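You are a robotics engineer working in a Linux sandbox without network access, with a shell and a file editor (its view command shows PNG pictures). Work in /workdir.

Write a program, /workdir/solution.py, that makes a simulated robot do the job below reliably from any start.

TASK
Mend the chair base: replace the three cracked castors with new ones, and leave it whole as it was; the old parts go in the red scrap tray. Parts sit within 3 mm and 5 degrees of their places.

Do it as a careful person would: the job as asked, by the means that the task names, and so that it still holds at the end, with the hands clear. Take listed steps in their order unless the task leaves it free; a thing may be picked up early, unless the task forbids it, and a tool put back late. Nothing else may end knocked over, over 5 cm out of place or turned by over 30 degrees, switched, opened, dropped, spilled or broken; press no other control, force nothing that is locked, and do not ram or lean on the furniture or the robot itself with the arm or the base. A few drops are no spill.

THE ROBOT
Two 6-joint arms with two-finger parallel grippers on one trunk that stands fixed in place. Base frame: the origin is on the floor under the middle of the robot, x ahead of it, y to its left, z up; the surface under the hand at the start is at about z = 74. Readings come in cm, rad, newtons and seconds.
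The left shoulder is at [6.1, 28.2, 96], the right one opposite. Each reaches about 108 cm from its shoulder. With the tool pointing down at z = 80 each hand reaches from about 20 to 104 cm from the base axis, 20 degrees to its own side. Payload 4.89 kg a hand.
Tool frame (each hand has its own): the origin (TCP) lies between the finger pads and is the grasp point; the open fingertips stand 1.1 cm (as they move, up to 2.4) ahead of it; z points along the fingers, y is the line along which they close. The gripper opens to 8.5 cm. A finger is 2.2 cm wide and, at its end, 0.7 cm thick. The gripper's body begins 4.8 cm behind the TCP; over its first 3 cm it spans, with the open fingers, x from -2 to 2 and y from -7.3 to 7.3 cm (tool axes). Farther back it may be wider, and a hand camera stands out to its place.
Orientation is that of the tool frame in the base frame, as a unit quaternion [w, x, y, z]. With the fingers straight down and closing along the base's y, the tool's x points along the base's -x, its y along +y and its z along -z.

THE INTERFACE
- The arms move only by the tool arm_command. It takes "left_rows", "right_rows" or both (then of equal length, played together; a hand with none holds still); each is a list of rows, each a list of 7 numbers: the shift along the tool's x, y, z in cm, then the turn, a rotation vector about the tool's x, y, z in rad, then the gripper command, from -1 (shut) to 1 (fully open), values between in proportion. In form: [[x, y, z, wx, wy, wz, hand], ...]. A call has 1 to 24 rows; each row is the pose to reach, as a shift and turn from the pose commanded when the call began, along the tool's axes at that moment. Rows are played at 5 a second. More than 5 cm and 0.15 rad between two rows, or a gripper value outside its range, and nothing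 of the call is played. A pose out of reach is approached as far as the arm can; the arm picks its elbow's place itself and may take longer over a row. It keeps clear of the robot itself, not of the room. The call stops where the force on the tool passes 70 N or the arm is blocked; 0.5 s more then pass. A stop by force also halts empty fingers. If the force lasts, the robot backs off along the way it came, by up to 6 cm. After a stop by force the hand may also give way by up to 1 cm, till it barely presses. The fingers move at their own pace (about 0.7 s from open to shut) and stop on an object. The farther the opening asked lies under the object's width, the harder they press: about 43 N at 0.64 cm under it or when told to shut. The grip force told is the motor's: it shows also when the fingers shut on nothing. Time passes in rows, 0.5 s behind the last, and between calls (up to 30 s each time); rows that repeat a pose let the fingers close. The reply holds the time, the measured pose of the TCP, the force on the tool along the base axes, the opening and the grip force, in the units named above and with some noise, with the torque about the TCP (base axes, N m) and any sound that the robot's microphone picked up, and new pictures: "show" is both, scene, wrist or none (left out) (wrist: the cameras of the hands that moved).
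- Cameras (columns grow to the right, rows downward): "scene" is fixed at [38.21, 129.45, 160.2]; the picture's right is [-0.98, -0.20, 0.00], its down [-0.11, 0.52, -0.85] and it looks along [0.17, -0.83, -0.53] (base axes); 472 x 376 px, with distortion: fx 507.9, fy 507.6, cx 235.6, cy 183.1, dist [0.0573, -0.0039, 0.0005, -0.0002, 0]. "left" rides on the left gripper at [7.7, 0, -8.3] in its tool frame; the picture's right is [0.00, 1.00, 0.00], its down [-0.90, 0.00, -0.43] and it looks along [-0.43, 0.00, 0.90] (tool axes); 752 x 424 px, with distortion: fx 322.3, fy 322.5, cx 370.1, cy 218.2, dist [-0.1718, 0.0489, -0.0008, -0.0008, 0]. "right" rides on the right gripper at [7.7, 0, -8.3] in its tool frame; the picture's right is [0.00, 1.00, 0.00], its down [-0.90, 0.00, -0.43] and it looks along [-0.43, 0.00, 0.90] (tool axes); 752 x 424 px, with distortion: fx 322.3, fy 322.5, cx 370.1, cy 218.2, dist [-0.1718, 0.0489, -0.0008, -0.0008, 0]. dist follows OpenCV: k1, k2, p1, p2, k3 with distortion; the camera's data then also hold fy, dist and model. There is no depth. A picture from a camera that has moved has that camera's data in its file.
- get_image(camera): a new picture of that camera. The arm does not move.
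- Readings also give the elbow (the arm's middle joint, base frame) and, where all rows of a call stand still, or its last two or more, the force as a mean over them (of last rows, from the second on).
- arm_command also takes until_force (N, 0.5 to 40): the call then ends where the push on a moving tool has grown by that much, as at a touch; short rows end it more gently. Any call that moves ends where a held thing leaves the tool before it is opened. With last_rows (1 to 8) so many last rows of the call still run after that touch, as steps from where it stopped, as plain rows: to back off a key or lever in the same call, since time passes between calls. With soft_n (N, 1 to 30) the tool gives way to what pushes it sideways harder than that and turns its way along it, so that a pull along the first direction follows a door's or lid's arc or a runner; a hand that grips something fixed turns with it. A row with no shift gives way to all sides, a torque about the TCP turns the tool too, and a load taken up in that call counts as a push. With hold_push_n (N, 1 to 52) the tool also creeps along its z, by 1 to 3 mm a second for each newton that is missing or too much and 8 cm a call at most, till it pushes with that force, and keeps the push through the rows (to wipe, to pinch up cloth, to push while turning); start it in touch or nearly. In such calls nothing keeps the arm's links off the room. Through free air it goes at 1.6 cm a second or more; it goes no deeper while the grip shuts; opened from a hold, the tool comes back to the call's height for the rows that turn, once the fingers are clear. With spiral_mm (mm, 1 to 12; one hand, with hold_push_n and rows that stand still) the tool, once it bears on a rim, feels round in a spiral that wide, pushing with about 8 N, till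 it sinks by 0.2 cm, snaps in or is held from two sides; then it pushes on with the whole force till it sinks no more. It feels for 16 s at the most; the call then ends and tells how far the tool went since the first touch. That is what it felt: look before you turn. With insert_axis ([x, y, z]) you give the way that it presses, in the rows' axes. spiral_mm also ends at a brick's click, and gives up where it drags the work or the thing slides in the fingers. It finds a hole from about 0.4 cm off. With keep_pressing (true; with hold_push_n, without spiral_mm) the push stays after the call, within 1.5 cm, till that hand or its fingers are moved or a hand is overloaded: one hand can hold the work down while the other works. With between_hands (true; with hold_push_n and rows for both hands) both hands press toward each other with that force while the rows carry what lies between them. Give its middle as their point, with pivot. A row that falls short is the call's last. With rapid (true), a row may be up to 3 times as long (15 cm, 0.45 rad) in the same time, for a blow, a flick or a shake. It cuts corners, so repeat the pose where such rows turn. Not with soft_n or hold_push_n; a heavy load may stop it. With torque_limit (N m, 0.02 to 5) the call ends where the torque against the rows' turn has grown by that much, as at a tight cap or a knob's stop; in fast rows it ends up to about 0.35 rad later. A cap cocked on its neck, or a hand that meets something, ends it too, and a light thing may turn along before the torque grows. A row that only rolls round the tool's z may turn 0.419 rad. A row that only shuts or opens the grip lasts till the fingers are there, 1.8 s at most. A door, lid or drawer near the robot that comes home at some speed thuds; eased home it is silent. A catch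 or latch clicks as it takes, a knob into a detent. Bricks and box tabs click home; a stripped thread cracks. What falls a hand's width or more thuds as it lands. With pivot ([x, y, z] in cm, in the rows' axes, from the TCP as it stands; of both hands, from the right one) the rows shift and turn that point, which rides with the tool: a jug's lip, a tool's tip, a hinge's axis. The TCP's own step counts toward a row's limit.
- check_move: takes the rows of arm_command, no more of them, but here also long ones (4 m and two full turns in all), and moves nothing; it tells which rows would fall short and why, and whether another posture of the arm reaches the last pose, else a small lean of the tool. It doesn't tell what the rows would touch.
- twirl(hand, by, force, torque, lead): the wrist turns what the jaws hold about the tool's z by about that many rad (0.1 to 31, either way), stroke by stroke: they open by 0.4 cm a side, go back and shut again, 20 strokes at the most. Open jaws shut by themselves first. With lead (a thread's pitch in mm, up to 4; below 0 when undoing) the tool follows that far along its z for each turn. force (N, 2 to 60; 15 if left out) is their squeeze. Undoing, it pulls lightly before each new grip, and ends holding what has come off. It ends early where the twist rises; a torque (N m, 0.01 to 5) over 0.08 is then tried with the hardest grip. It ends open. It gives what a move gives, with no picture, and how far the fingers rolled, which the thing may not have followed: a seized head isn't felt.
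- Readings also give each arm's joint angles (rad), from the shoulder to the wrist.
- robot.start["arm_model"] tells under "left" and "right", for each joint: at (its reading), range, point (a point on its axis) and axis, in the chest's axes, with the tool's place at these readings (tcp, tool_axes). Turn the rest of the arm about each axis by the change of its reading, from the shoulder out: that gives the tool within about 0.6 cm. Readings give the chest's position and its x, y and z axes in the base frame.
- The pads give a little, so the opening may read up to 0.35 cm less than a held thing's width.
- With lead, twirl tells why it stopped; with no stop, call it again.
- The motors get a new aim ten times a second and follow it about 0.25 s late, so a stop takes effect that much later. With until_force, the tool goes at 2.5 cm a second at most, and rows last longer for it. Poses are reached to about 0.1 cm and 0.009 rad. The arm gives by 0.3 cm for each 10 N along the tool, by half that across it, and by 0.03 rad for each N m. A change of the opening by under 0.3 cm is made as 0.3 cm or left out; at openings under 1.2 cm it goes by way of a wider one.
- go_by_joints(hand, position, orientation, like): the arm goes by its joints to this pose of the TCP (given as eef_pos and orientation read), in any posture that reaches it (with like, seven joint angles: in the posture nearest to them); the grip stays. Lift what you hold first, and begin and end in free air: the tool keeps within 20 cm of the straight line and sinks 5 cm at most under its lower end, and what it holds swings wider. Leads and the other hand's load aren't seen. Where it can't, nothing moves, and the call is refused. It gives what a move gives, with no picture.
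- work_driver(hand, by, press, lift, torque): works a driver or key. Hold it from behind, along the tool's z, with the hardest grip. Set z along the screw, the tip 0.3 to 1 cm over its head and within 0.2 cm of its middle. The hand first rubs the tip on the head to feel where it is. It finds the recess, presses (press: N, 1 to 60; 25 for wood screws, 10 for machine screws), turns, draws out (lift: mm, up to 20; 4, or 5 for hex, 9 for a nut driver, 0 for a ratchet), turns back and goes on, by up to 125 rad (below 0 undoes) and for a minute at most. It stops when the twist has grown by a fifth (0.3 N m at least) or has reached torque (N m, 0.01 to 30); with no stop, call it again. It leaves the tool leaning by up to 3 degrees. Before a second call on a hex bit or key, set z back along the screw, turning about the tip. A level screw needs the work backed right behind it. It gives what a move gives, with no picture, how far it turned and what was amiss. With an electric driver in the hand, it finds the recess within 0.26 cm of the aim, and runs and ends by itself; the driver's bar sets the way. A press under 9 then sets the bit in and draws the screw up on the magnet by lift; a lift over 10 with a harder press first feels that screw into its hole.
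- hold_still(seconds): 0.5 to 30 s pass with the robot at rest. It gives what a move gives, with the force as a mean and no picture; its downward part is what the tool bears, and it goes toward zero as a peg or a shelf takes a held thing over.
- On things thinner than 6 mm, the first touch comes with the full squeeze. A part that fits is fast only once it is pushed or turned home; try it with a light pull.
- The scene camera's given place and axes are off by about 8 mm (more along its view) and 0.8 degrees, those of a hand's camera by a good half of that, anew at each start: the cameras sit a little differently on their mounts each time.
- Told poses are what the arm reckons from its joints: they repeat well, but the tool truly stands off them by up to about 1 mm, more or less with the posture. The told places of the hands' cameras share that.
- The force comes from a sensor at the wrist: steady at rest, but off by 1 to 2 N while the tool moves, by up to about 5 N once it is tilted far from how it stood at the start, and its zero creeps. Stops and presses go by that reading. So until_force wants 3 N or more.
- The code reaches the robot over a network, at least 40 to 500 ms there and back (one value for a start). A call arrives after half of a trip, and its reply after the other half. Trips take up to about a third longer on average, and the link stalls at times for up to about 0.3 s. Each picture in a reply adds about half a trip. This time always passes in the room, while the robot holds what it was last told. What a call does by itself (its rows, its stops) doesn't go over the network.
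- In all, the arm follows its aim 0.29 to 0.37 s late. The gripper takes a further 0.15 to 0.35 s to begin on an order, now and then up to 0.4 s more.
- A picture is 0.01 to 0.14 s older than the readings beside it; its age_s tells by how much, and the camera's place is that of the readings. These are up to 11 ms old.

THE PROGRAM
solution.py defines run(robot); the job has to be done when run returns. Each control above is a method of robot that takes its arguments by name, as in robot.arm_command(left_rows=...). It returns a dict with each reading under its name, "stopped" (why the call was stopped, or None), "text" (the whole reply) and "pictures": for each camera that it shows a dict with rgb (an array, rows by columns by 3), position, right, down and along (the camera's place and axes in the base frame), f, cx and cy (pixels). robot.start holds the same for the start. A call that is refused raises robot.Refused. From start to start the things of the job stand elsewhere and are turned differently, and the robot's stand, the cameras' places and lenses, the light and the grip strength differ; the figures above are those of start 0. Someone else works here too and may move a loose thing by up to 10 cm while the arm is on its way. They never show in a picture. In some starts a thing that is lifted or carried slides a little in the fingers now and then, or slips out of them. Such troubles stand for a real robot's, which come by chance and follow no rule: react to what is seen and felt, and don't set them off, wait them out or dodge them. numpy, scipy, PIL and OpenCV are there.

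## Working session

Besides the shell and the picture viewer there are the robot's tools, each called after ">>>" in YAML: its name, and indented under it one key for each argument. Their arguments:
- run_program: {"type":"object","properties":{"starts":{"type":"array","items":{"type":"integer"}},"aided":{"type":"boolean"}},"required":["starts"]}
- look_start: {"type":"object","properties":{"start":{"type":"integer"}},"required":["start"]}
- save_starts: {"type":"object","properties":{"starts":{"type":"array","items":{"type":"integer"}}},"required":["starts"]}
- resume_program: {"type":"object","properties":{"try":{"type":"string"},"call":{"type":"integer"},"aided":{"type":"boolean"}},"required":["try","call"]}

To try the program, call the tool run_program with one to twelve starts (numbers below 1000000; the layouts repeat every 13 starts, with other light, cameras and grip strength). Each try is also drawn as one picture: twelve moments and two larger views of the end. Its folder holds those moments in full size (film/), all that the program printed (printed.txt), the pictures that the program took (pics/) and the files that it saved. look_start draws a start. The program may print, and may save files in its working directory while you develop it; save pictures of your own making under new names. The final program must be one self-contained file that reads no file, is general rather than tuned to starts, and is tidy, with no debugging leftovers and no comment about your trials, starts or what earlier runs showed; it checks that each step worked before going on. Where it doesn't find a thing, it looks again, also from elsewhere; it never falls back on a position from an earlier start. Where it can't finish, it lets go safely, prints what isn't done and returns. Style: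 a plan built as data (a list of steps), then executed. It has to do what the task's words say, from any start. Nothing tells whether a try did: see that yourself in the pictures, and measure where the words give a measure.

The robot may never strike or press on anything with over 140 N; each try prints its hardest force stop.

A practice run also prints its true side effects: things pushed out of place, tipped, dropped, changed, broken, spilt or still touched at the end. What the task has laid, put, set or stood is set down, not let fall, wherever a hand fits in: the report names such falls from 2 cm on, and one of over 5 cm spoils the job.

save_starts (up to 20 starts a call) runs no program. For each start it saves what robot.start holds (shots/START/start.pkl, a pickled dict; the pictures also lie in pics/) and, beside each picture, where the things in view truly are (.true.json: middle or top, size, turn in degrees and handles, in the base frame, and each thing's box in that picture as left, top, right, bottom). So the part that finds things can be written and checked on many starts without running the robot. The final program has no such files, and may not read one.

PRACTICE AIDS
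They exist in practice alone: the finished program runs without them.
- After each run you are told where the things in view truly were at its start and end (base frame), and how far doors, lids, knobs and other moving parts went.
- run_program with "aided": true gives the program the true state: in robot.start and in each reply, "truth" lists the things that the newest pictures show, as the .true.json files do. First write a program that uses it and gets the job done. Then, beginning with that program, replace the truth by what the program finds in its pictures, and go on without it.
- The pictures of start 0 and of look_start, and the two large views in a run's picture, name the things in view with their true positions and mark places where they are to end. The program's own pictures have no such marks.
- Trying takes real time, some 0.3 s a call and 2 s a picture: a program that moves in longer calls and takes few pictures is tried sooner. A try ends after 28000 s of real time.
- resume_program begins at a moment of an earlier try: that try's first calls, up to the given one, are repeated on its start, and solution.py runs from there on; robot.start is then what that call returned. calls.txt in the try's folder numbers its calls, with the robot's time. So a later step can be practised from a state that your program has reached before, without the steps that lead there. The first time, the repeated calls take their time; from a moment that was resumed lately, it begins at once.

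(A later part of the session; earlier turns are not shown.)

```bash
cd /workdir; cat > summ.py <<'E'
import json,pickle,sys
for s in range(20):
    d=pickle.load(open(f'shots/{s}/start.pkl','rb'))
    th={}
    for c in ['scene','left','right']:
        for t in json.load(open(f'shots/{s}/pics/000_{c}.true.json'))['things']:
            th[(t['name'],tuple(t.get('centre',t.get('top'))))]=t
    print('==',s,d['left_eef_pos'],d['right_eef_pos'],d['chest position'],d['pictures']['scene']['position'] if 'pictures' in d else d['scene']['position'], d['left_orientation'],d['right_orientation'])
    for k in sorted(th): print('   ',k,th[k]['size'],th[k]['yaw'],th[k].get('tilt'),th[k].get('foot_top_z'))
E
python3 summ.py
python3 -c "
from PIL import Image
for c,(w,h) in (('scene',(472,376)),):
    W=Image.new('RGB',(w*4,h*4))
    for s in range(16): W.paste(Image.open(f'shots/{s}/pics/000_{c}.png'),((s%4)*w,(s//4)*h))
    W.save('m_scene.png')
W=Image.new('RGB',(752*2,424*4))
for s in range(4):
  for j,c in enumerate(['right','left']): W.paste(Image.open(f'shots/{s}/pics/000_{c}.png'),(j*752,s*424))
W.save('m_w.png')
"
```

```text
== 0 [54.63, 28.86, 112.33] [64.91, -23.94, 109.86] [0.0, 0.0, 96.01] [ 38.21 129.45 160.2 ] [-0.001, 0.0, 1.0, -0.001] [0.0, -0.001, 1.0, 0.0]
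    ('blue castor', (49.5, 16.0, 76.3)) [4.7, 5.4, 8.0] 172.0 90 [74.0, 78.7]
    ('blue castor', (52.3, -5.6, 76.3)) [4.7, 5.4, 8.0] -162.0 90 [74.0, 78.7]
    ('blue castor', (69.1, 48.8, 76.3)) [4.7, 5.4, 8.0] -36.0 90 [74.0, 78.7]
    ('blue castor', (90.1, -8.9, 84.3)) [4.7, 5.4, 8.0] -90.0 0 [80.3, 88.3]
    ('blue castor', (90.1, 18.9, 84.3)) [4.7, 5.4, 8.0] -90.0 0 [80.3, 88.3]
    ('castor block', (50.8, 35.0, 75.4)) [25.0, 7.0, 2.8] -90.0 0 [74.0, 76.8]
    ('cracked castor', (47.4, 5.0, 84.3)) [4.7, 5.4, 8.0] -90.0 0 [80.3, 88.3]
    ('cracked castor', (63.7, -17.4, 84.3)) [4.7, 5.4, 8.0] -90.0 0 [80.3, 88.3]
    ('cracked castor', (63.7, 27.4, 84.3)) [4.7, 5.4, 8.0] -90.0 0 [80.3, 88.3]
    ('red scrap tray', (57.0, -33.5, 76.7)) [18.0, 24.0, 5.5] -90.0 0 [74.0, 79.5]
    ('scrap tray', (57.0, -33.5, 74.4)) [17.4, 23.4] -90.0 None None
== 1 [56.17, 31.41, 112.68] [60.31, -16.65, 103.92] [-0.01, 0.01, 96.01] [ 21.42  89.95 144.06] [0.001, 0.0, 1.0, 0.0] [0.0, 0.0, 1.0, 0.0]
    ('blue castor', (43.9, 27.7, 78.1)) [4.7, 5.4, 8.0] 97.0 31 [73.3, 82.9]
    ('blue castor', (53.3, 32.1, 76.3)) [4.7, 5.4, 8.0] -26.0 90 [74.0, 78.7]
    ('blue castor', (72.6, 18.4, 76.3)) [4.7, 5.4, 8.0] -144.0 90 [74.0, 78.7]
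    ('blue castor', (85.1, -13.9, 84.3)) [4.7, 5.4, 8.0] -90.0 0 [80.3, 88.3]
    ('blue castor', (85.1, 13.9, 84.3)) [4.7, 5.4, 8.0] -90.0 0 [80.3, 88.3]
    ('castor block', (42.4, 32.3, 75.4)) [25.0, 7.0, 2.8] -96.0 0 [74.0, 76.8]
    ('cracked castor', (42.4, 0.0, 84.3)) [4.7, 5.4, 8.0] -90.0 0 [80.3, 88.3]
    ('cracked castor', (58.7, -22.4, 84.3)) [4.7, 5.4, 8.0] -90.0 0 [80.3, 88.3]
    ('cracked castor', (58.7, 22.4, 84.3)) [4.7, 5.4, 8.0] -90.0 0 [80.3, 88.3]
    ('red scrap tray', (57.8, -32.3, 76.7)) [18.0, 24.0, 5.5] -56.0 0 [74.0, 79.5]
    ('scrap tray', (57.8, -32.3, 74.4)) [17.4, 23.4] -56.0 None None
== 2 [63.67, 26.24, 105.56] [49.71, -25.91, 105.36] [-0.0, -0.02, 96.01] [  5.34  73.96 149.67] [0.0, 0.001, 1.0, 0.001] [0.0, 0.0, 1.0, 0.0]
    ('blue castor', (42.6, 4.3, 76.3)) [4.7, 5.4, 8.0] -14.0 90 [74.0, 78.7]
    ('blue castor', (52.2, 2.7, 76.3)) [4.7, 5.4, 8.0] 59.0 90 [74.0, 78.7]
    ('blue castor', (70.4, 9.5, 76.3)) [4.7, 5.4, 8.0] 29.0 90 [74.0, 78.7]
    ('blue castor', (85.1, -18.9, 84.3)) [4.7, 5.4, 8.0] -90.0 0 [80.3, 88.3]
    ('blue castor', (85.1, 8.9, 84.3)) [4.7, 5.4, 8.0] -90.0 0 [80.3, 88.3]
    ('castor block', (45.8, 25.0, 75.4)) [25.0, 7.0, 2.8] -90.0 0 [74.0, 76.8]
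    ('chair base leaflet', (92.9, 34.0, 87.3)) [42.0, 19.3, 26.5] -90.0 0 [74.0, 100.5]
    ('cracked castor', (42.4, -5.0, 84.3)) [4.7, 5.4, 8.0] -90.0 0 [80.3, 88.3]
    ('cracked castor', (58.7, -27.4, 84.3)) [4.7, 5.4, 8.0] -90.0 0 [80.3, 88.3]
    ('cracked castor', (58.7, 17.4, 84.3)) [4.7, 5.4, 8.0] -90.0 0 [80.3, 88.3]
    ('red scrap tray', (64.0, -36.5, 76.7)) [18.0, 24.0, 5.5] -145.0 0 [74.0, 79.5]
    ('scrap tray', (64.0, -36.5, 74.4)) [17.4, 23.4] -145.0 None None
== 3 [60.16, 23.61, 110.77] [56.25, -22.9, 103.91] [0.01, -0.01, 96.0] [ 39.57  80.49 145.9 ] [0.0, 0.0, 1.0, 0.0] [0.0, 0.0, 1.0, 0.0]
    ('blue castor', (50.6, -0.4, 76.3)) [4.7, 5.4, 8.0] 170.0 90 [74.0, 78.7]
    ('blue castor', (59.7, 38.8, 76.3)) [4.7, 5.4, 8.0] -179.0 90 [74.0, 78.7]
    ('blue castor', (76.5, 23.5, 76.3)) [4.7, 5.4, 8.0] 158.0 90 [74.0, 78.7]
    ('blue castor', (90.1, -23.9, 84.3)) [4.7, 5.4, 8.0] -90.0 0 [80.3, 88.3]
    ('blue castor', (90.1, 3.9, 84.3)) [4.7, 5.4, 8.0] -90.0 0 [80.3, 88.3]
    ('castor block', (50.8, 20.0, 75.4)) [25.0, 7.0, 2.8] -90.0 0 [74.0, 76.8]
    ('chair base leaflet', (92.8, 29.2, 87.3)) [42.0, 19.3, 26.5] -92.0 0 [74.0, 100.5]
    ('cracked castor', (47.4, -10.0, 84.3)) [4.7, 5.4, 8.0] -90.0 0 [80.3, 88.3]
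    ('cracked castor', (63.7, -32.4, 84.3)) [4.7, 5.4, 8.0] -90.0 0 [80.3, 88.3]
    ('cracked castor', (63.7, 12.4, 84.3)) [4.7, 5.4, 8.0] -90.0 0 [80.3, 88.3]
    ('red scrap tray', (57.0, -48.5, 76.7)) [18.0, 24.0, 5.5] -90.0 0 [74.0, 79.5]
    ('scrap tray', (57.0, -48.5, 74.4)) [17.4, 23.4] -90.0 None None
== 4 [48.57, 35.14, 105.73] [55.68, -6.74, 103.08] [0.02, -0.02, 96.01] [-23.   155.09 179.86] [-0.001, 0.0, 1.0, 0.0] [0.0, 0.0, 1.0, 0.0]
    ('blue castor', (52.0, 45.8, 76.3)) [4.7, 5.4, 8.0] 35.0 90 [74.0, 78.7]
    ('blue castor', (60.8, 26.0, 76.3)) [4.7, 5.4, 8.0] 31.0 90 [74.0, 78.7]
    ('blue castor', (66.8, 44.5, 76.3)) [4.7, 5.4, 8.0] -34.0 90 [74.0, 78.7]
    ('blue castor', (80.1, -3.9, 84.3)) [4.7, 5.4, 8.0] -90.0 0 [80.3, 88.3]
    ('blue castor', (80.1, 23.9, 84.3)) [4.7, 5.4, 8.0] -90.0 0 [80.3, 88.3]
    ('castor block', (40.8, 40.0, 75.4)) [25.0, 7.0, 2.8] -90.0 0 [74.0, 76.8]
    ('cracked castor', (37.4, 10.0, 84.3)) [4.7, 5.4, 8.0] -90.0 0 [80.3, 88.3]
    ('cracked castor', (53.7, -12.4, 84.3)) [4.7, 5.4, 8.0] -90.0 0 [80.3, 88.3]
    ('cracked castor', (53.7, 32.4, 84.3)) [4.7, 5.4, 8.0] -90.0 0 [80.3, 88.3]
    ('red scrap tray', (47.0, -28.5, 76.7)) [18.0, 24.0, 5.5] -90.0 0 [74.0, 79.5]
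    ('scrap tray', (47.0, -28.5, 74.4)) [17.4, 23.4] -90.0 None None
== 5 [53.72, 48.83, 106.47] [56.02, -1.36, 105.03] [0.01, -0.01, 96.01] [ 23.96  88.99 207.69] [0.001, 0.0, 1.0, 0.001] [0.0, 0.0, 1.0, 0.0]
    ('blue castor', (45.2, 58.4, 76.3)) [4.7, 5.4, 8.0] -23.0 90 [74.0, 78.7]
    ('blue castor', (57.1, 51.7, 76.3)) [4.7, 5.4, 8.0] -11.0 90 [74.0, 78.7]
    ('blue castor', (58.7, 41.0, 76.3)) [4.7, 5.4, 8.0] -33.0 90 [74.0, 78.7]
    ('blue castor', (85.1, -3.9, 84.3)) [4.7, 5.4, 8.0] -90.0 0 [80.3, 88.3]
    ('blue castor', (85.1, 23.9, 84.3)) [4.7, 5.4, 8.0] -90.0 0 [80.3, 88.3]
    ('castor block', (45.8, 40.0, 75.4)) [25.0, 7.0, 2.8] -90.0 0 [74.0, 76.8]
    ('chair base leaflet', (92.0, 49.0, 87.3)) [42.0, 19.3, 26.5] -91.0 0 [74.0, 100.5]
    ('cracked castor', (42.4, 10.0, 84.3)) [4.7, 5.4, 8.0] -90.0 0 [80.3, 88.3]
    ('cracked castor', (58.7, -12.4, 84.3)) [4.7, 5.4, 8.0] -90.0 0 [80.3, 88.3]
    ('cracked castor', (58.7, 32.4, 84.3)) [4.7, 5.4, 8.0] -90.0 0 [80.3, 88.3]
    ('red scrap tray', (52.0, -28.5, 76.7)) [18.0, 24.0, 5.5] -90.0 0 [74.0, 79.5]
    ('scrap tray', (52.0, -28.5, 74.4)) [17.4, 23.4] -90.0 None None
== 6 [60.25, 37.13, 112.38] [53.66, -16.39, 103.29] [-0.01, -0.0, 96.0] [  8.57 156.86 195.36] [0.0, 0.0, 1.0, 0.0] [0.001, 0.0, 1.0, 0.0]
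    ('blue castor', (39.9, 32.2, 76.3)) [4.7, 5.4, 8.0] -89.0 90 [74.0, 78.7]
    ('blue castor', (40.2, 18.6, 76.3)) [4.7, 5.4, 8.0] -14.0 90 [74.0, 78.7]
    ('blue castor', (66.6, 23.5, 76.3)) [4.7, 5.4, 8.0] -18.0 90 [74.0, 78.7]
    ('blue castor', (85.1, -3.9, 84.3)) [4.7, 5.4, 8.0] -90.0 0 [80.3, 88.3]
    ('blue castor', (85.1, 23.9, 84.3)) [4.7, 5.4, 8.0] -90.0 0 [80.3, 88.3]
    ('castor block', (45.8, 40.0, 75.4)) [25.0, 7.0, 2.8] -90.0 0 [74.0, 76.8]
    ('cracked castor', (42.4, 10.0, 84.3)) [4.7, 5.4, 8.0] -90.0 0 [80.3, 88.3]
    ('cracked castor', (58.7, -12.4, 84.3)) [4.7, 5.4, 8.0] -90.0 0 [80.3, 88.3]
    ('cracked castor', (58.7, 32.4, 84.3)) [4.7, 5.4, 8.0] -90.0 0 [80.3, 88.3]
    ('red scrap tray', (52.0, -28.5, 76.7)) [18.0, 24.0, 5.5] -90.0 0 [74.0, 79.5]
    ('scrap tray', (52.0, -28.5, 74.4)) [17.4, 23.4] -90.0 None None
== 7 [50.47, 24.49, 108.35] [52.13, -20.63, 102.19] [-0.02, 0.01, 96.02] [ 10.97 105.08 174.72] [0.0, -0.001, 1.0, 0.001] [0.0, 0.0, 1.0, 0.0]
    ('blue castor', (51.9, 50.4, 76.3)) [4.7, 5.4, 8.0] -13.0 90 [74.0, 78.7]
    ('blue castor', (58.8, 5.2, 76.3)) [4.7, 5.4, 8.0] 54.0 90 [74.0, 78.7]
    ('blue castor', (76.2, 14.6, 76.3)) [4.7, 5.4, 8.0] -176.0 90 [74.0, 78.7]
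    ('blue castor', (95.1, -13.9, 84.3)) [4.7, 5.4, 8.0] -90.0 0 [80.3, 88.3]
    ('blue castor', (95.1, 13.9, 84.3)) [4.7, 5.4, 8.0] -90.0 0 [80.3, 88.3]
    ('castor block', (58.8, 23.9, 75.4)) [25.0, 7.0, 2.8] -100.0 0 [74.0, 76.8]
    ('cracked castor', (52.4, 0.0, 84.3)) [4.7, 5.4, 8.0] -90.0 0 [80.3, 88.3]
    ('cracked castor', (68.7, -22.4, 84.3)) [4.7, 5.4, 8.0] -90.0 0 [80.3, 88.3]
    ('cracked castor', (68.7, 22.4, 84.3)) [4.7, 5.4, 8.0] -90.0 0 [80.3, 88.3]
    ('red scrap tray', (62.0, -38.5, 76.7)) [18.0, 24.0, 5.5] -90.0 0 [74.0, 79.5]
    ('scrap tray', (62.0, -38.5, 74.4)) [17.4, 23.4] -90.0 None None
== 8 [60.38, 28.28, 110.69] [57.51, -19.17, 106.3] [0.01, 0.02, 96.0] [ 47.69  87.72 156.07] [-0.001, 0.0, 1.0, 0.0] [0.0, 0.0, 1.0, 0.001]
    ('blue castor', (47.9, 9.1, 76.3)) [4.7, 5.4, 8.0] -123.0 90 [74.0, 78.7]
    ('blue castor', (74.2, 32.4, 76.3)) [4.7, 5.4, 8.0] -68.0 90 [74.0, 78.7]
    ('blue castor', (75.5, 17.3, 76.3)) [4.7, 5.4, 8.0] 168.0 90 [74.0, 78.7]
    ('blue castor', (90.1, -13.9, 84.3)) [4.7, 5.4, 8.0] -90.0 0 [80.3, 88.3]
    ('blue castor', (90.1, 13.9, 84.3)) [4.7, 5.4, 8.0] -90.0 0 [80.3, 88.3]
    ('castor block', (50.8, 30.0, 75.4)) [25.0, 7.0, 2.8] -90.0 0 [74.0, 76.8]
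    ('cracked castor', (47.4, 0.0, 84.3)) [4.7, 5.4, 8.0] -90.0 0 [80.3, 88.3]
    ('cracked castor', (63.7, -22.4, 84.3)) [4.7, 5.4, 8.0] -90.0 0 [80.3, 88.3]
    ('cracked castor', (63.7, 22.4, 84.3)) [4.7, 5.4, 8.0] -90.0 0 [80.3, 88.3]
    ('red scrap tray', (72.9, -30.6, 76.7)) [18.0, 24.0, 5.5] -34.0 0 [74.0, 79.5]
    ('scrap tray', (72.9, -30.6, 74.4)) [17.4, 23.4] -34.0 None None
== 9 [56.88, 20.35, 106.06] [58.66, -28.65, 108.11] [-0.01, 0.01, 96.0] [-11.82 110.93 145.01] [0.0, 0.0, 1.0, 0.0] [0.0, 0.0, 1.0, 0.0]
    ('blue castor', (43.5, 5.9, 76.3)) [4.7, 5.4, 8.0] -180.0 90 [74.0, 78.7]
    ('blue castor', (44.7, 45.1, 76.3)) [4.7, 5.4, 8.0] 153.0 90 [74.0, 78.7]
    ('blue castor', (51.8, 30.1, 76.3)) [4.7, 5.4, 8.0] 42.0 90 [74.0, 78.7]
    ('blue castor', (80.1, -18.9, 84.3)) [4.7, 5.4, 8.0] -90.0 0 [80.3, 88.3]
    ('blue castor', (80.1, 8.9, 84.3)) [4.7, 5.4, 8.0] -90.0 0 [80.3, 88.3]
    ('castor block', (40.8, 25.0, 75.4)) [25.0, 7.0, 2.8] -90.0 0 [74.0, 76.8]
    ('chair base leaflet', (80.0, 34.8, 87.3)) [42.0, 19.3, 26.5] -91.0 0 [74.0, 100.5]
    ('cracked castor', (37.4, -5.0, 84.3)) [4.7, 5.4, 8.0] -90.0 0 [80.3, 88.3]
    ('cracked castor', (53.7, -27.4, 84.3)) [4.7, 5.4, 8.0] -90.0 0 [80.3, 88.3]
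    ('cracked castor', (53.7, 17.4, 84.3)) [4.7, 5.4, 8.0] -90.0 0 [80.3, 88.3]
    ('red scrap tray', (47.0, -43.5, 76.7)) [18.0, 24.0, 5.5] -90.0 0 [74.0, 79.5]
    ('scrap tray', (47.0, -43.5, 74.4)) [17.4, 23.4] -90.0 None None
== 10 [62.69, 42.89, 108.32] [54.29, -14.0, 111.2] [-0.0, 0.0, 96.02] [-28.26 -85.83 217.42] [0.0, 0.0, 1.0, 0.0] [0.0, 0.0, 1.0, 0.0]
    ('blue castor', (62.5, 44.2, 76.3)) [4.7, 5.4, 8.0] 57.0 90 [74.0, 78.7]
    ('blue castor', (77.1, 21.0, 76.3)) [4.7, 5.4, 8.0] 22.0 90 [74.0, 78.7]
    ('blue castor', (86.5, 32.2, 76.3)) [4.7, 5.4, 8.0] -71.0 90 [74.0, 78.7]
    ('blue castor', (95.1, -8.9, 84.3)) [4.7, 5.4, 8.0] -90.0 0 [80.3, 88.3]
    ('castor block', (55.4, 36.4, 75.4)) [25.0, 7.0, 2.8] -93.0 0 [74.0, 76.8]
    ('cracked castor', (52.4, 5.0, 84.3)) [4.7, 5.4, 8.0] -90.0 0 [80.3, 88.3]
    ('cracked castor', (68.7, -17.4, 84.3)) [4.7, 5.4, 8.0] -90.0 0 [80.3, 88.3]
    ('cracked castor', (68.7, 27.4, 84.3)) [4.7, 5.4, 8.0] -90.0 0 [80.3, 88.3]
    ('red scrap tray', (62.0, -33.5, 76.7)) [18.0, 24.0, 5.5] -90.0 0 [74.0, 79.5]
    ('scrap tray', (62.0, -33.5, 74.4)) [17.4, 23.4] -90.0 None None
== 11 [67.08, 44.29, 106.42] [55.57, -7.95, 110.67] [0.01, -0.01, 96.0] [ 34.93  30.74 193.38] [0.0, 0.0, 1.0, -0.001] [0.001, 0.001, 1.0, 0.0]
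    ('blue castor', (47.2, 55.1, 76.3)) [4.7, 5.4, 8.0] -158.0 90 [74.0, 78.7]
    ('blue castor', (57.5, 36.7, 76.3)) [4.7, 5.4, 8.0] -144.0 90 [74.0, 78.7]
    ('blue castor', (65.9, 18.1, 76.3)) [4.7, 5.4, 8.0] -22.0 90 [74.0, 78.7]
    ('blue castor', (85.1, -8.9, 84.3)) [4.7, 5.4, 8.0] -90.0 0 [80.3, 88.3]
    ('blue castor', (85.1, 18.9, 84.3)) [4.7, 5.4, 8.0] -90.0 0 [80.3, 88.3]
    ('castor block', (45.8, 35.0, 75.4)) [25.0, 7.0, 2.8] -90.0 0 [74.0, 76.8]
    ('chair base leaflet', (92.9, 44.3, 87.3)) [42.0, 19.3, 26.5] -91.0 0 [74.0, 100.5]
    ('cracked castor', (42.4, 5.0, 84.3)) [4.7, 5.4, 8.0] -90.0 0 [80.3, 88.3]
    ('cracked castor', (58.7, -17.4, 84.3)) [4.7, 5.4, 8.0] -90.0 0 [80.3, 88.3]
    ('cracked castor', (58.7, 27.4, 84.3)) [4.7, 5.4, 8.0] -90.0 0 [80.3, 88.3]
    ('red scrap tray', (64.5, -22.2, 76.7)) [18.0, 24.0, 5.5] 136.0 0 [74.0, 79.5]
== 12 [69.29, 27.09, 102.51] [58.4, -21.61, 104.19] [0.0, -0.0, 96.02] [-31.38 148.42 159.02] [0.0, 0.0, 1.0, 0.0] [0.0, 0.0, 1.0, 0.0]
    ('blue castor', (51.8, 6.4, 76.3)) [4.7, 5.4, 8.0] 58.0 90 [74.0, 78.7]
    ('blue castor', (57.2, 31.3, 76.3)) [4.7, 5.4, 8.0] 79.0 90 [74.0, 78.7]
    ('blue castor', (58.5, 43.0, 76.3)) [4.7, 5.4, 8.0] 166.0 90 [74.0, 78.7]
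    ('blue castor', (85.1, -13.9, 84.3)) [4.7, 5.4, 8.0] -90.0 0 [80.3, 88.3]
    ('blue castor', (85.1, 13.9, 84.3)) [4.7, 5.4, 8.0] -90.0 0 [80.3, 88.3]
    ('castor block', (45.8, 30.0, 75.4)) [25.0, 7.0, 2.8] -90.0 0 [74.0, 76.8]
    ('chair base leaflet', (92.9, 39.0, 87.3)) [42.0, 19.3, 26.5] -90.0 0 [74.0, 100.5]
    ('cracked castor', (42.4, 0.0, 84.3)) [4.7, 5.4, 8.0] -90.0 0 [80.3, 88.3]
    ('cracked castor', (58.7, -22.4, 84.3)) [4.7, 5.4, 8.0] -90.0 0 [80.3, 88.3]
    ('cracked castor', (58.7, 22.4, 84.3)) [4.7, 5.4, 8.0] -90.0 0 [80.3, 88.3]
    ('red scrap tray', (52.0, -38.5, 76.7)) [18.0, 24.0, 5.5] -90.0 0 [74.0, 79.5]
    ('scrap tray', (52.0, -38.5, 74.4)) [17.4, 23.4] -90.0 None None
== 13 [69.34, 38.5, 102.08] [53.36, -17.17, 112.72] [-0.0, 0.0, 96.0] [ 19.79  42.82 223.36] [0.0, -0.001, 1.0, -0.001] [0.0, 0.0, 1.0, 0.0]
    ('blue castor', (49.5, 16.0, 76.3)) [4.7, 5.4, 8.0] 172.0 90 [74.0, 78.7]
    ('blue castor', (52.3, -5.6, 76.3)) [4.7, 5.4, 8.0] -162.0 90 [74.0, 78.7]
    ('blue castor', (69.1, 48.8, 76.3)) [4.7, 5.4, 8.0] -36.0 90 [74.0, 78.7]
    ('blue castor', (90.1, -8.9, 84.3)) [4.7, 5.4, 8.0] -90.0 0 [80.3, 88.3]
    ('blue castor', (90.1, 18.9, 84.3)) [4.7, 5.4, 8.0] -90.0 0 [80.3, 88.3]
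    ('castor block', (50.8, 35.0, 75.4)) [25.0, 7.0, 2.8] -90.0 0 [74.0, 76.8]
    ('chair base leaflet', (94.8, 44.4, 87.3)) [42.0, 19.3, 26.5] -93.0 0 [74.0, 100.5]
    ('cracked castor', (47.4, 5.0, 84.3)) [4.7, 5.4, 8.0] -90.0 0 [80.3, 88.3]
    ('cracked castor', (63.7, -17.4, 84.3)) [4.7, 5.4, 8.0] -90.0 0 [80.3, 88.3]
    ('cracked castor', (63.7, 27.4, 84.3)) [4.7, 5.4, 8.0] -90.0 0 [80.3, 88.3]
    ('red scrap tray', (57.0, -33.5, 76.7)) [18.0, 24.0, 5.5] -90.0 0 [74.0, 79.5]
    ('scrap tray', (57.0, -33.5, 74.4)) [17.4, 23.4] -90.0 None None
== 14 [51.78, 21.32, 112.82] [59.61, -23.56, 106.48] [0.01, -0.01, 95.99] [ 22.98 110.02 179.25] [-0.001, 0.0, 1.0, 0.0] [0.0, -0.001, 1.0, 0.0]
    ('blue castor', (43.9, 27.7, 78.1)) [4.7, 5.4, 8.0] 97.0 31 [73.3, 82.9]
    ('blue castor', (53.3, 32.1, 76.3)) [4.7, 5.4, 8.0] -26.0 90 [74.0, 78.7]
    ('blue castor', (72.6, 18.4, 76.3)) [4.7, 5.4, 8.0] -144.0 90 [74.0, 78.7]
    ('blue castor', (85.1, -13.9, 84.3)) [4.7, 5.4, 8.0] -90.0 0 [80.3, 88.3]
    ('blue castor', (85.1, 13.9, 84.3)) [4.7, 5.4, 8.0] -90.0 0 [80.3, 88.3]
    ('castor block', (42.4, 32.3, 75.4)) [25.0, 7.0, 2.8] -96.0 0 [74.0, 76.8]
    ('cracked castor', (42.4, 0.0, 84.3)) [4.7, 5.4, 8.0] -90.0 0 [80.3, 88.3]
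    ('cracked castor', (58.7, -22.4, 84.3)) [4.7, 5.4, 8.0] -90.0 0 [80.3, 88.3]
    ('cracked castor', (58.7, 22.4, 84.3)) [4.7, 5.4, 8.0] -90.0 0 [80.3, 88.3]
    ('red scrap tray', (57.8, -32.3, 76.7)) [18.0, 24.0, 5.5] -56.0 0 [74.0, 79.5]
    ('scrap tray', (57.8, -32.3, 74.4)) [17.4, 23.4] -56.0 None None
== 15 [56.67, 18.86, 112.63] [65.1, -40.5, 111.12] [-0.01, -0.0, 95.99] [ 14.29  -7.64 228.13] [0.001, 0.0, 1.0, 0.0] [0.0, 0.0, 1.0, 0.0]
    ('blue castor', (42.6, 4.3, 76.3)) [4.7, 5.4, 8.0] -14.0 90 [74.0, 78.7]
    ('blue castor', (52.2, 2.7, 76.3)) [4.7, 5.4, 8.0] 59.0 90 [74.0, 78.7]
    ('blue castor', (70.4, 9.5, 76.3)) [4.7, 5.4, 8.0] 29.0 90 [74.0, 78.7]
    ('blue castor', (85.1, -18.9, 84.3)) [4.7, 5.4, 8.0] -90.0 0 [80.3, 88.3]
    ('blue castor', (85.1, 8.9, 84.3)) [4.7, 5.4, 8.0] -90.0 0 [80.3, 88.3]
    ('castor block', (45.8, 25.0, 75.4)) [25.0, 7.0, 2.8] -90.0 0 [74.0, 76.8]
    ('cracked castor', (42.4, -5.0, 84.3)) [4.7, 5.4, 8.0] -90.0 0 [80.3, 88.3]
    ('cracked castor', (58.7, -27.4, 84.3)) [4.7, 5.4, 8.0] -90.0 0 [80.3, 88.3]
    ('cracked castor', (58.7, 17.4, 84.3)) [4.7, 5.4, 8.0] -90.0 0 [80.3, 88.3]
    ('red scrap tray', (64.0, -36.5, 76.7)) [18.0, 24.0, 5.5] -145.0 0 [74.0, 79.5]
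    ('scrap tray', (64.0, -36.5, 74.4)) [17.4, 23.4] -145.0 None None
== 16 [59.0, 17.03, 109.52] [67.37, -39.71, 103.4] [0.0, 0.01, 96.0] [ 30.25 100.99 175.89] [0.001, -0.001, 1.0, 0.0] [-0.001, -0.001, 1.0, 0.0]
    ('blue castor', (50.6, -0.4, 76.3)) [4.7, 5.4, 8.0] 170.0 90 [74.0, 78.7]
    ('blue castor', (59.7, 38.8, 76.3)) [4.7, 5.4, 8.0] -179.0 90 [74.0, 78.7]
    ('blue castor', (76.5, 23.5, 76.3)) [4.7, 5.4, 8.0] 158.0 90 [74.0, 78.7]
    ('blue castor', (90.1, -23.9, 84.3)) [4.7, 5.4, 8.0] -90.0 0 [80.3, 88.3]
    ('blue castor', (90.1, 3.9, 84.3)) [4.7, 5.4, 8.0] -90.0 0 [80.3, 88.3]
    ('castor block', (50.8, 20.0, 75.4)) [25.0, 7.0, 2.8] -90.0 0 [74.0, 76.8]
    ('chair base leaflet', (92.8, 29.2, 87.3)) [42.0, 19.3, 26.5] -92.0 0 [74.0, 100.5]
    ('cracked castor', (47.4, -10.0, 84.3)) [4.7, 5.4, 8.0] -90.0 0 [80.3, 88.3]
    ('cracked castor', (63.7, -32.4, 84.3)) [4.7, 5.4, 8.0] -90.0 0 [80.3, 88.3]
    ('cracked castor', (63.7, 12.4, 84.3)) [4.7, 5.4, 8.0] -90.0 0 [80.3, 88.3]
    ('red scrap tray', (57.0, -48.5, 76.7)) [18.0, 24.0, 5.5] -90.0 0 [74.0, 79.5]
    ('scrap tray', (57.0, -48.5, 74.4)) [17.4, 23.4] -90.0 None None
== 17 [49.51, 45.09, 105.26] [47.33, -3.82, 111.54] [0.0, -0.01, 95.98] [ 27.04  17.64 196.63] [-0.002, 0.001, 1.0, 0.0] [-0.001, 0.0, 1.0, 0.0]
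    ('blue castor', (52.0, 45.8, 76.3)) [4.7, 5.4, 8.0] 35.0 90 [74.0, 78.7]
    ('blue castor', (60.8, 26.0, 76.3)) [4.7, 5.4, 8.0] 31.0 90 [74.0, 78.7]
    ('blue castor', (66.8, 44.5, 76.3)) [4.7, 5.4, 8.0] -34.0 90 [74.0, 78.7]
    ('blue castor', (80.1, -3.9, 84.3)) [4.7, 5.4, 8.0] -90.0 0 [80.3, 88.3]
    ('blue castor', (80.1, 23.9, 84.3)) [4.7, 5.4, 8.0] -90.0 0 [80.3, 88.3]
    ('castor block', (40.8, 40.0, 75.4)) [25.0, 7.0, 2.8] -90.0 0 [74.0, 76.8]
    ('chair base leaflet', (88.0, 49.6, 87.3)) [42.0, 19.3, 26.5] -89.0 0 [74.0, 100.5]
    ('cracked castor', (37.4, 10.0, 84.3)) [4.7, 5.4, 8.0] -90.0 0 [80.3, 88.3]
    ('cracked castor', (53.7, -12.4, 84.3)) [4.7, 5.4, 8.0] -90.0 0 [80.3, 88.3]
    ('cracked castor', (53.7, 32.4, 84.3)) [4.7, 5.4, 8.0] -90.0 0 [80.3, 88.3]
    ('red scrap tray', (47.0, -28.5, 76.7)) [18.0, 24.0, 5.5] -90.0 0 [74.0, 79.5]
    ('scrap tray', (47.0, -28.5, 74.4)) [17.4, 23.4] -90.0 None None
== 18 [48.8, 35.39, 106.2] [56.06, -1.57, 103.51] [-0.0, -0.01, 96.0] [ 11.24  87.53 204.7 ] [0.002, -0.001, 1.0, -0.001] [0.001, -0.001, 1.0, 0.0]
    ('blue castor', (45.2, 58.4, 76.3)) [4.7, 5.4, 8.0] -23.0 90 [74.0, 78.7]
    ('blue castor', (57.1, 51.7, 76.3)) [4.7, 5.4, 8.0] -11.0 90 [74.0, 78.7]
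    ('blue castor', (58.7, 41.0, 76.3)) [4.7, 5.4, 8.0] -33.0 90 [74.0, 78.7]
    ('blue castor', (85.1, -3.9, 84.3)) [4.7, 5.4, 8.0] -90.0 0 [80.3, 88.3]
    ('blue castor', (85.1, 23.9, 84.3)) [4.7, 5.4, 8.0] -90.0 0 [80.3, 88.3]
    ('castor block', (45.8, 40.0, 75.4)) [25.0, 7.0, 2.8] -90.0 0 [74.0, 76.8]
    ('cracked castor', (42.4, 10.0, 84.3)) [4.7, 5.4, 8.0] -90.0 0 [80.3, 88.3]
    ('cracked castor', (58.7, -12.4, 84.3)) [4.7, 5.4, 8.0] -90.0 0 [80.3, 88.3]
    ('cracked castor', (58.7, 32.4, 84.3)) [4.7, 5.4, 8.0] -90.0 0 [80.3, 88.3]
    ('red scrap tray', (52.0, -28.5, 76.7)) [18.0, 24.0, 5.5] -90.0 0 [74.0, 79.5]
    ('scrap tray', (52.0, -28.5, 74.4)) [17.4, 23.4] -90.0 None None
== 19 [63.03, 33.01, 104.81] [54.1, -14.55, 105.05] [0.01, 0.0, 96.02] [ 21.64 101.65 144.29] [-0.001, -0.001, 1.0, 0.0] [0.0, 0.0, 1.0, 0.0]
    ('blue castor', (39.9, 32.2, 76.3)) [4.7, 5.4, 8.0] -89.0 90 [74.0, 78.7]
    ('blue castor', (40.2, 18.6, 76.3)) [4.7, 5.4, 8.0] -14.0 90 [74.0, 78.7]
    ('blue castor', (66.6, 23.5, 76.3)) [4.7, 5.4, 8.0] -18.0 90 [74.0, 78.7]
    ('blue castor', (85.1, -3.9, 84.3)) [4.7, 5.4, 8.0] -90.0 0 [80.3, 88.3]
    ('blue castor', (85.1, 23.9, 84.3)) [4.7, 5.4, 8.0] -90.0 0 [80.3, 88.3]
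    ('castor block', (45.8, 40.0, 75.4)) [25.0, 7.0, 2.8] -90.0 0 [74.0, 76.8]
    ('chair base leaflet', (92.4, 49.2, 87.3)) [42.0, 19.3, 26.5] -91.0 0 [74.0, 100.5]
    ('cracked castor', (42.4, 10.0, 84.3)) [4.7, 5.4, 8.0] -90.0 0 [80.3, 88.3]
    ('cracked castor', (58.7, -12.4, 84.3)) [4.7, 5.4, 8.0] -90.0 0 [80.3, 88.3]
    ('cracked castor', (58.7, 32.4, 84.3)) [4.7, 5.4, 8.0] -90.0 0 [80.3, 88.3]
    ('red scrap tray', (52.0, -28.5, 76.7)) [18.0, 24.0, 5.5] -90.0 0 [74.0, 79.5]
    ('scrap tray', (52.0, -28.5, 74.4)) [17.4, 23.4] -90.0 None None
```

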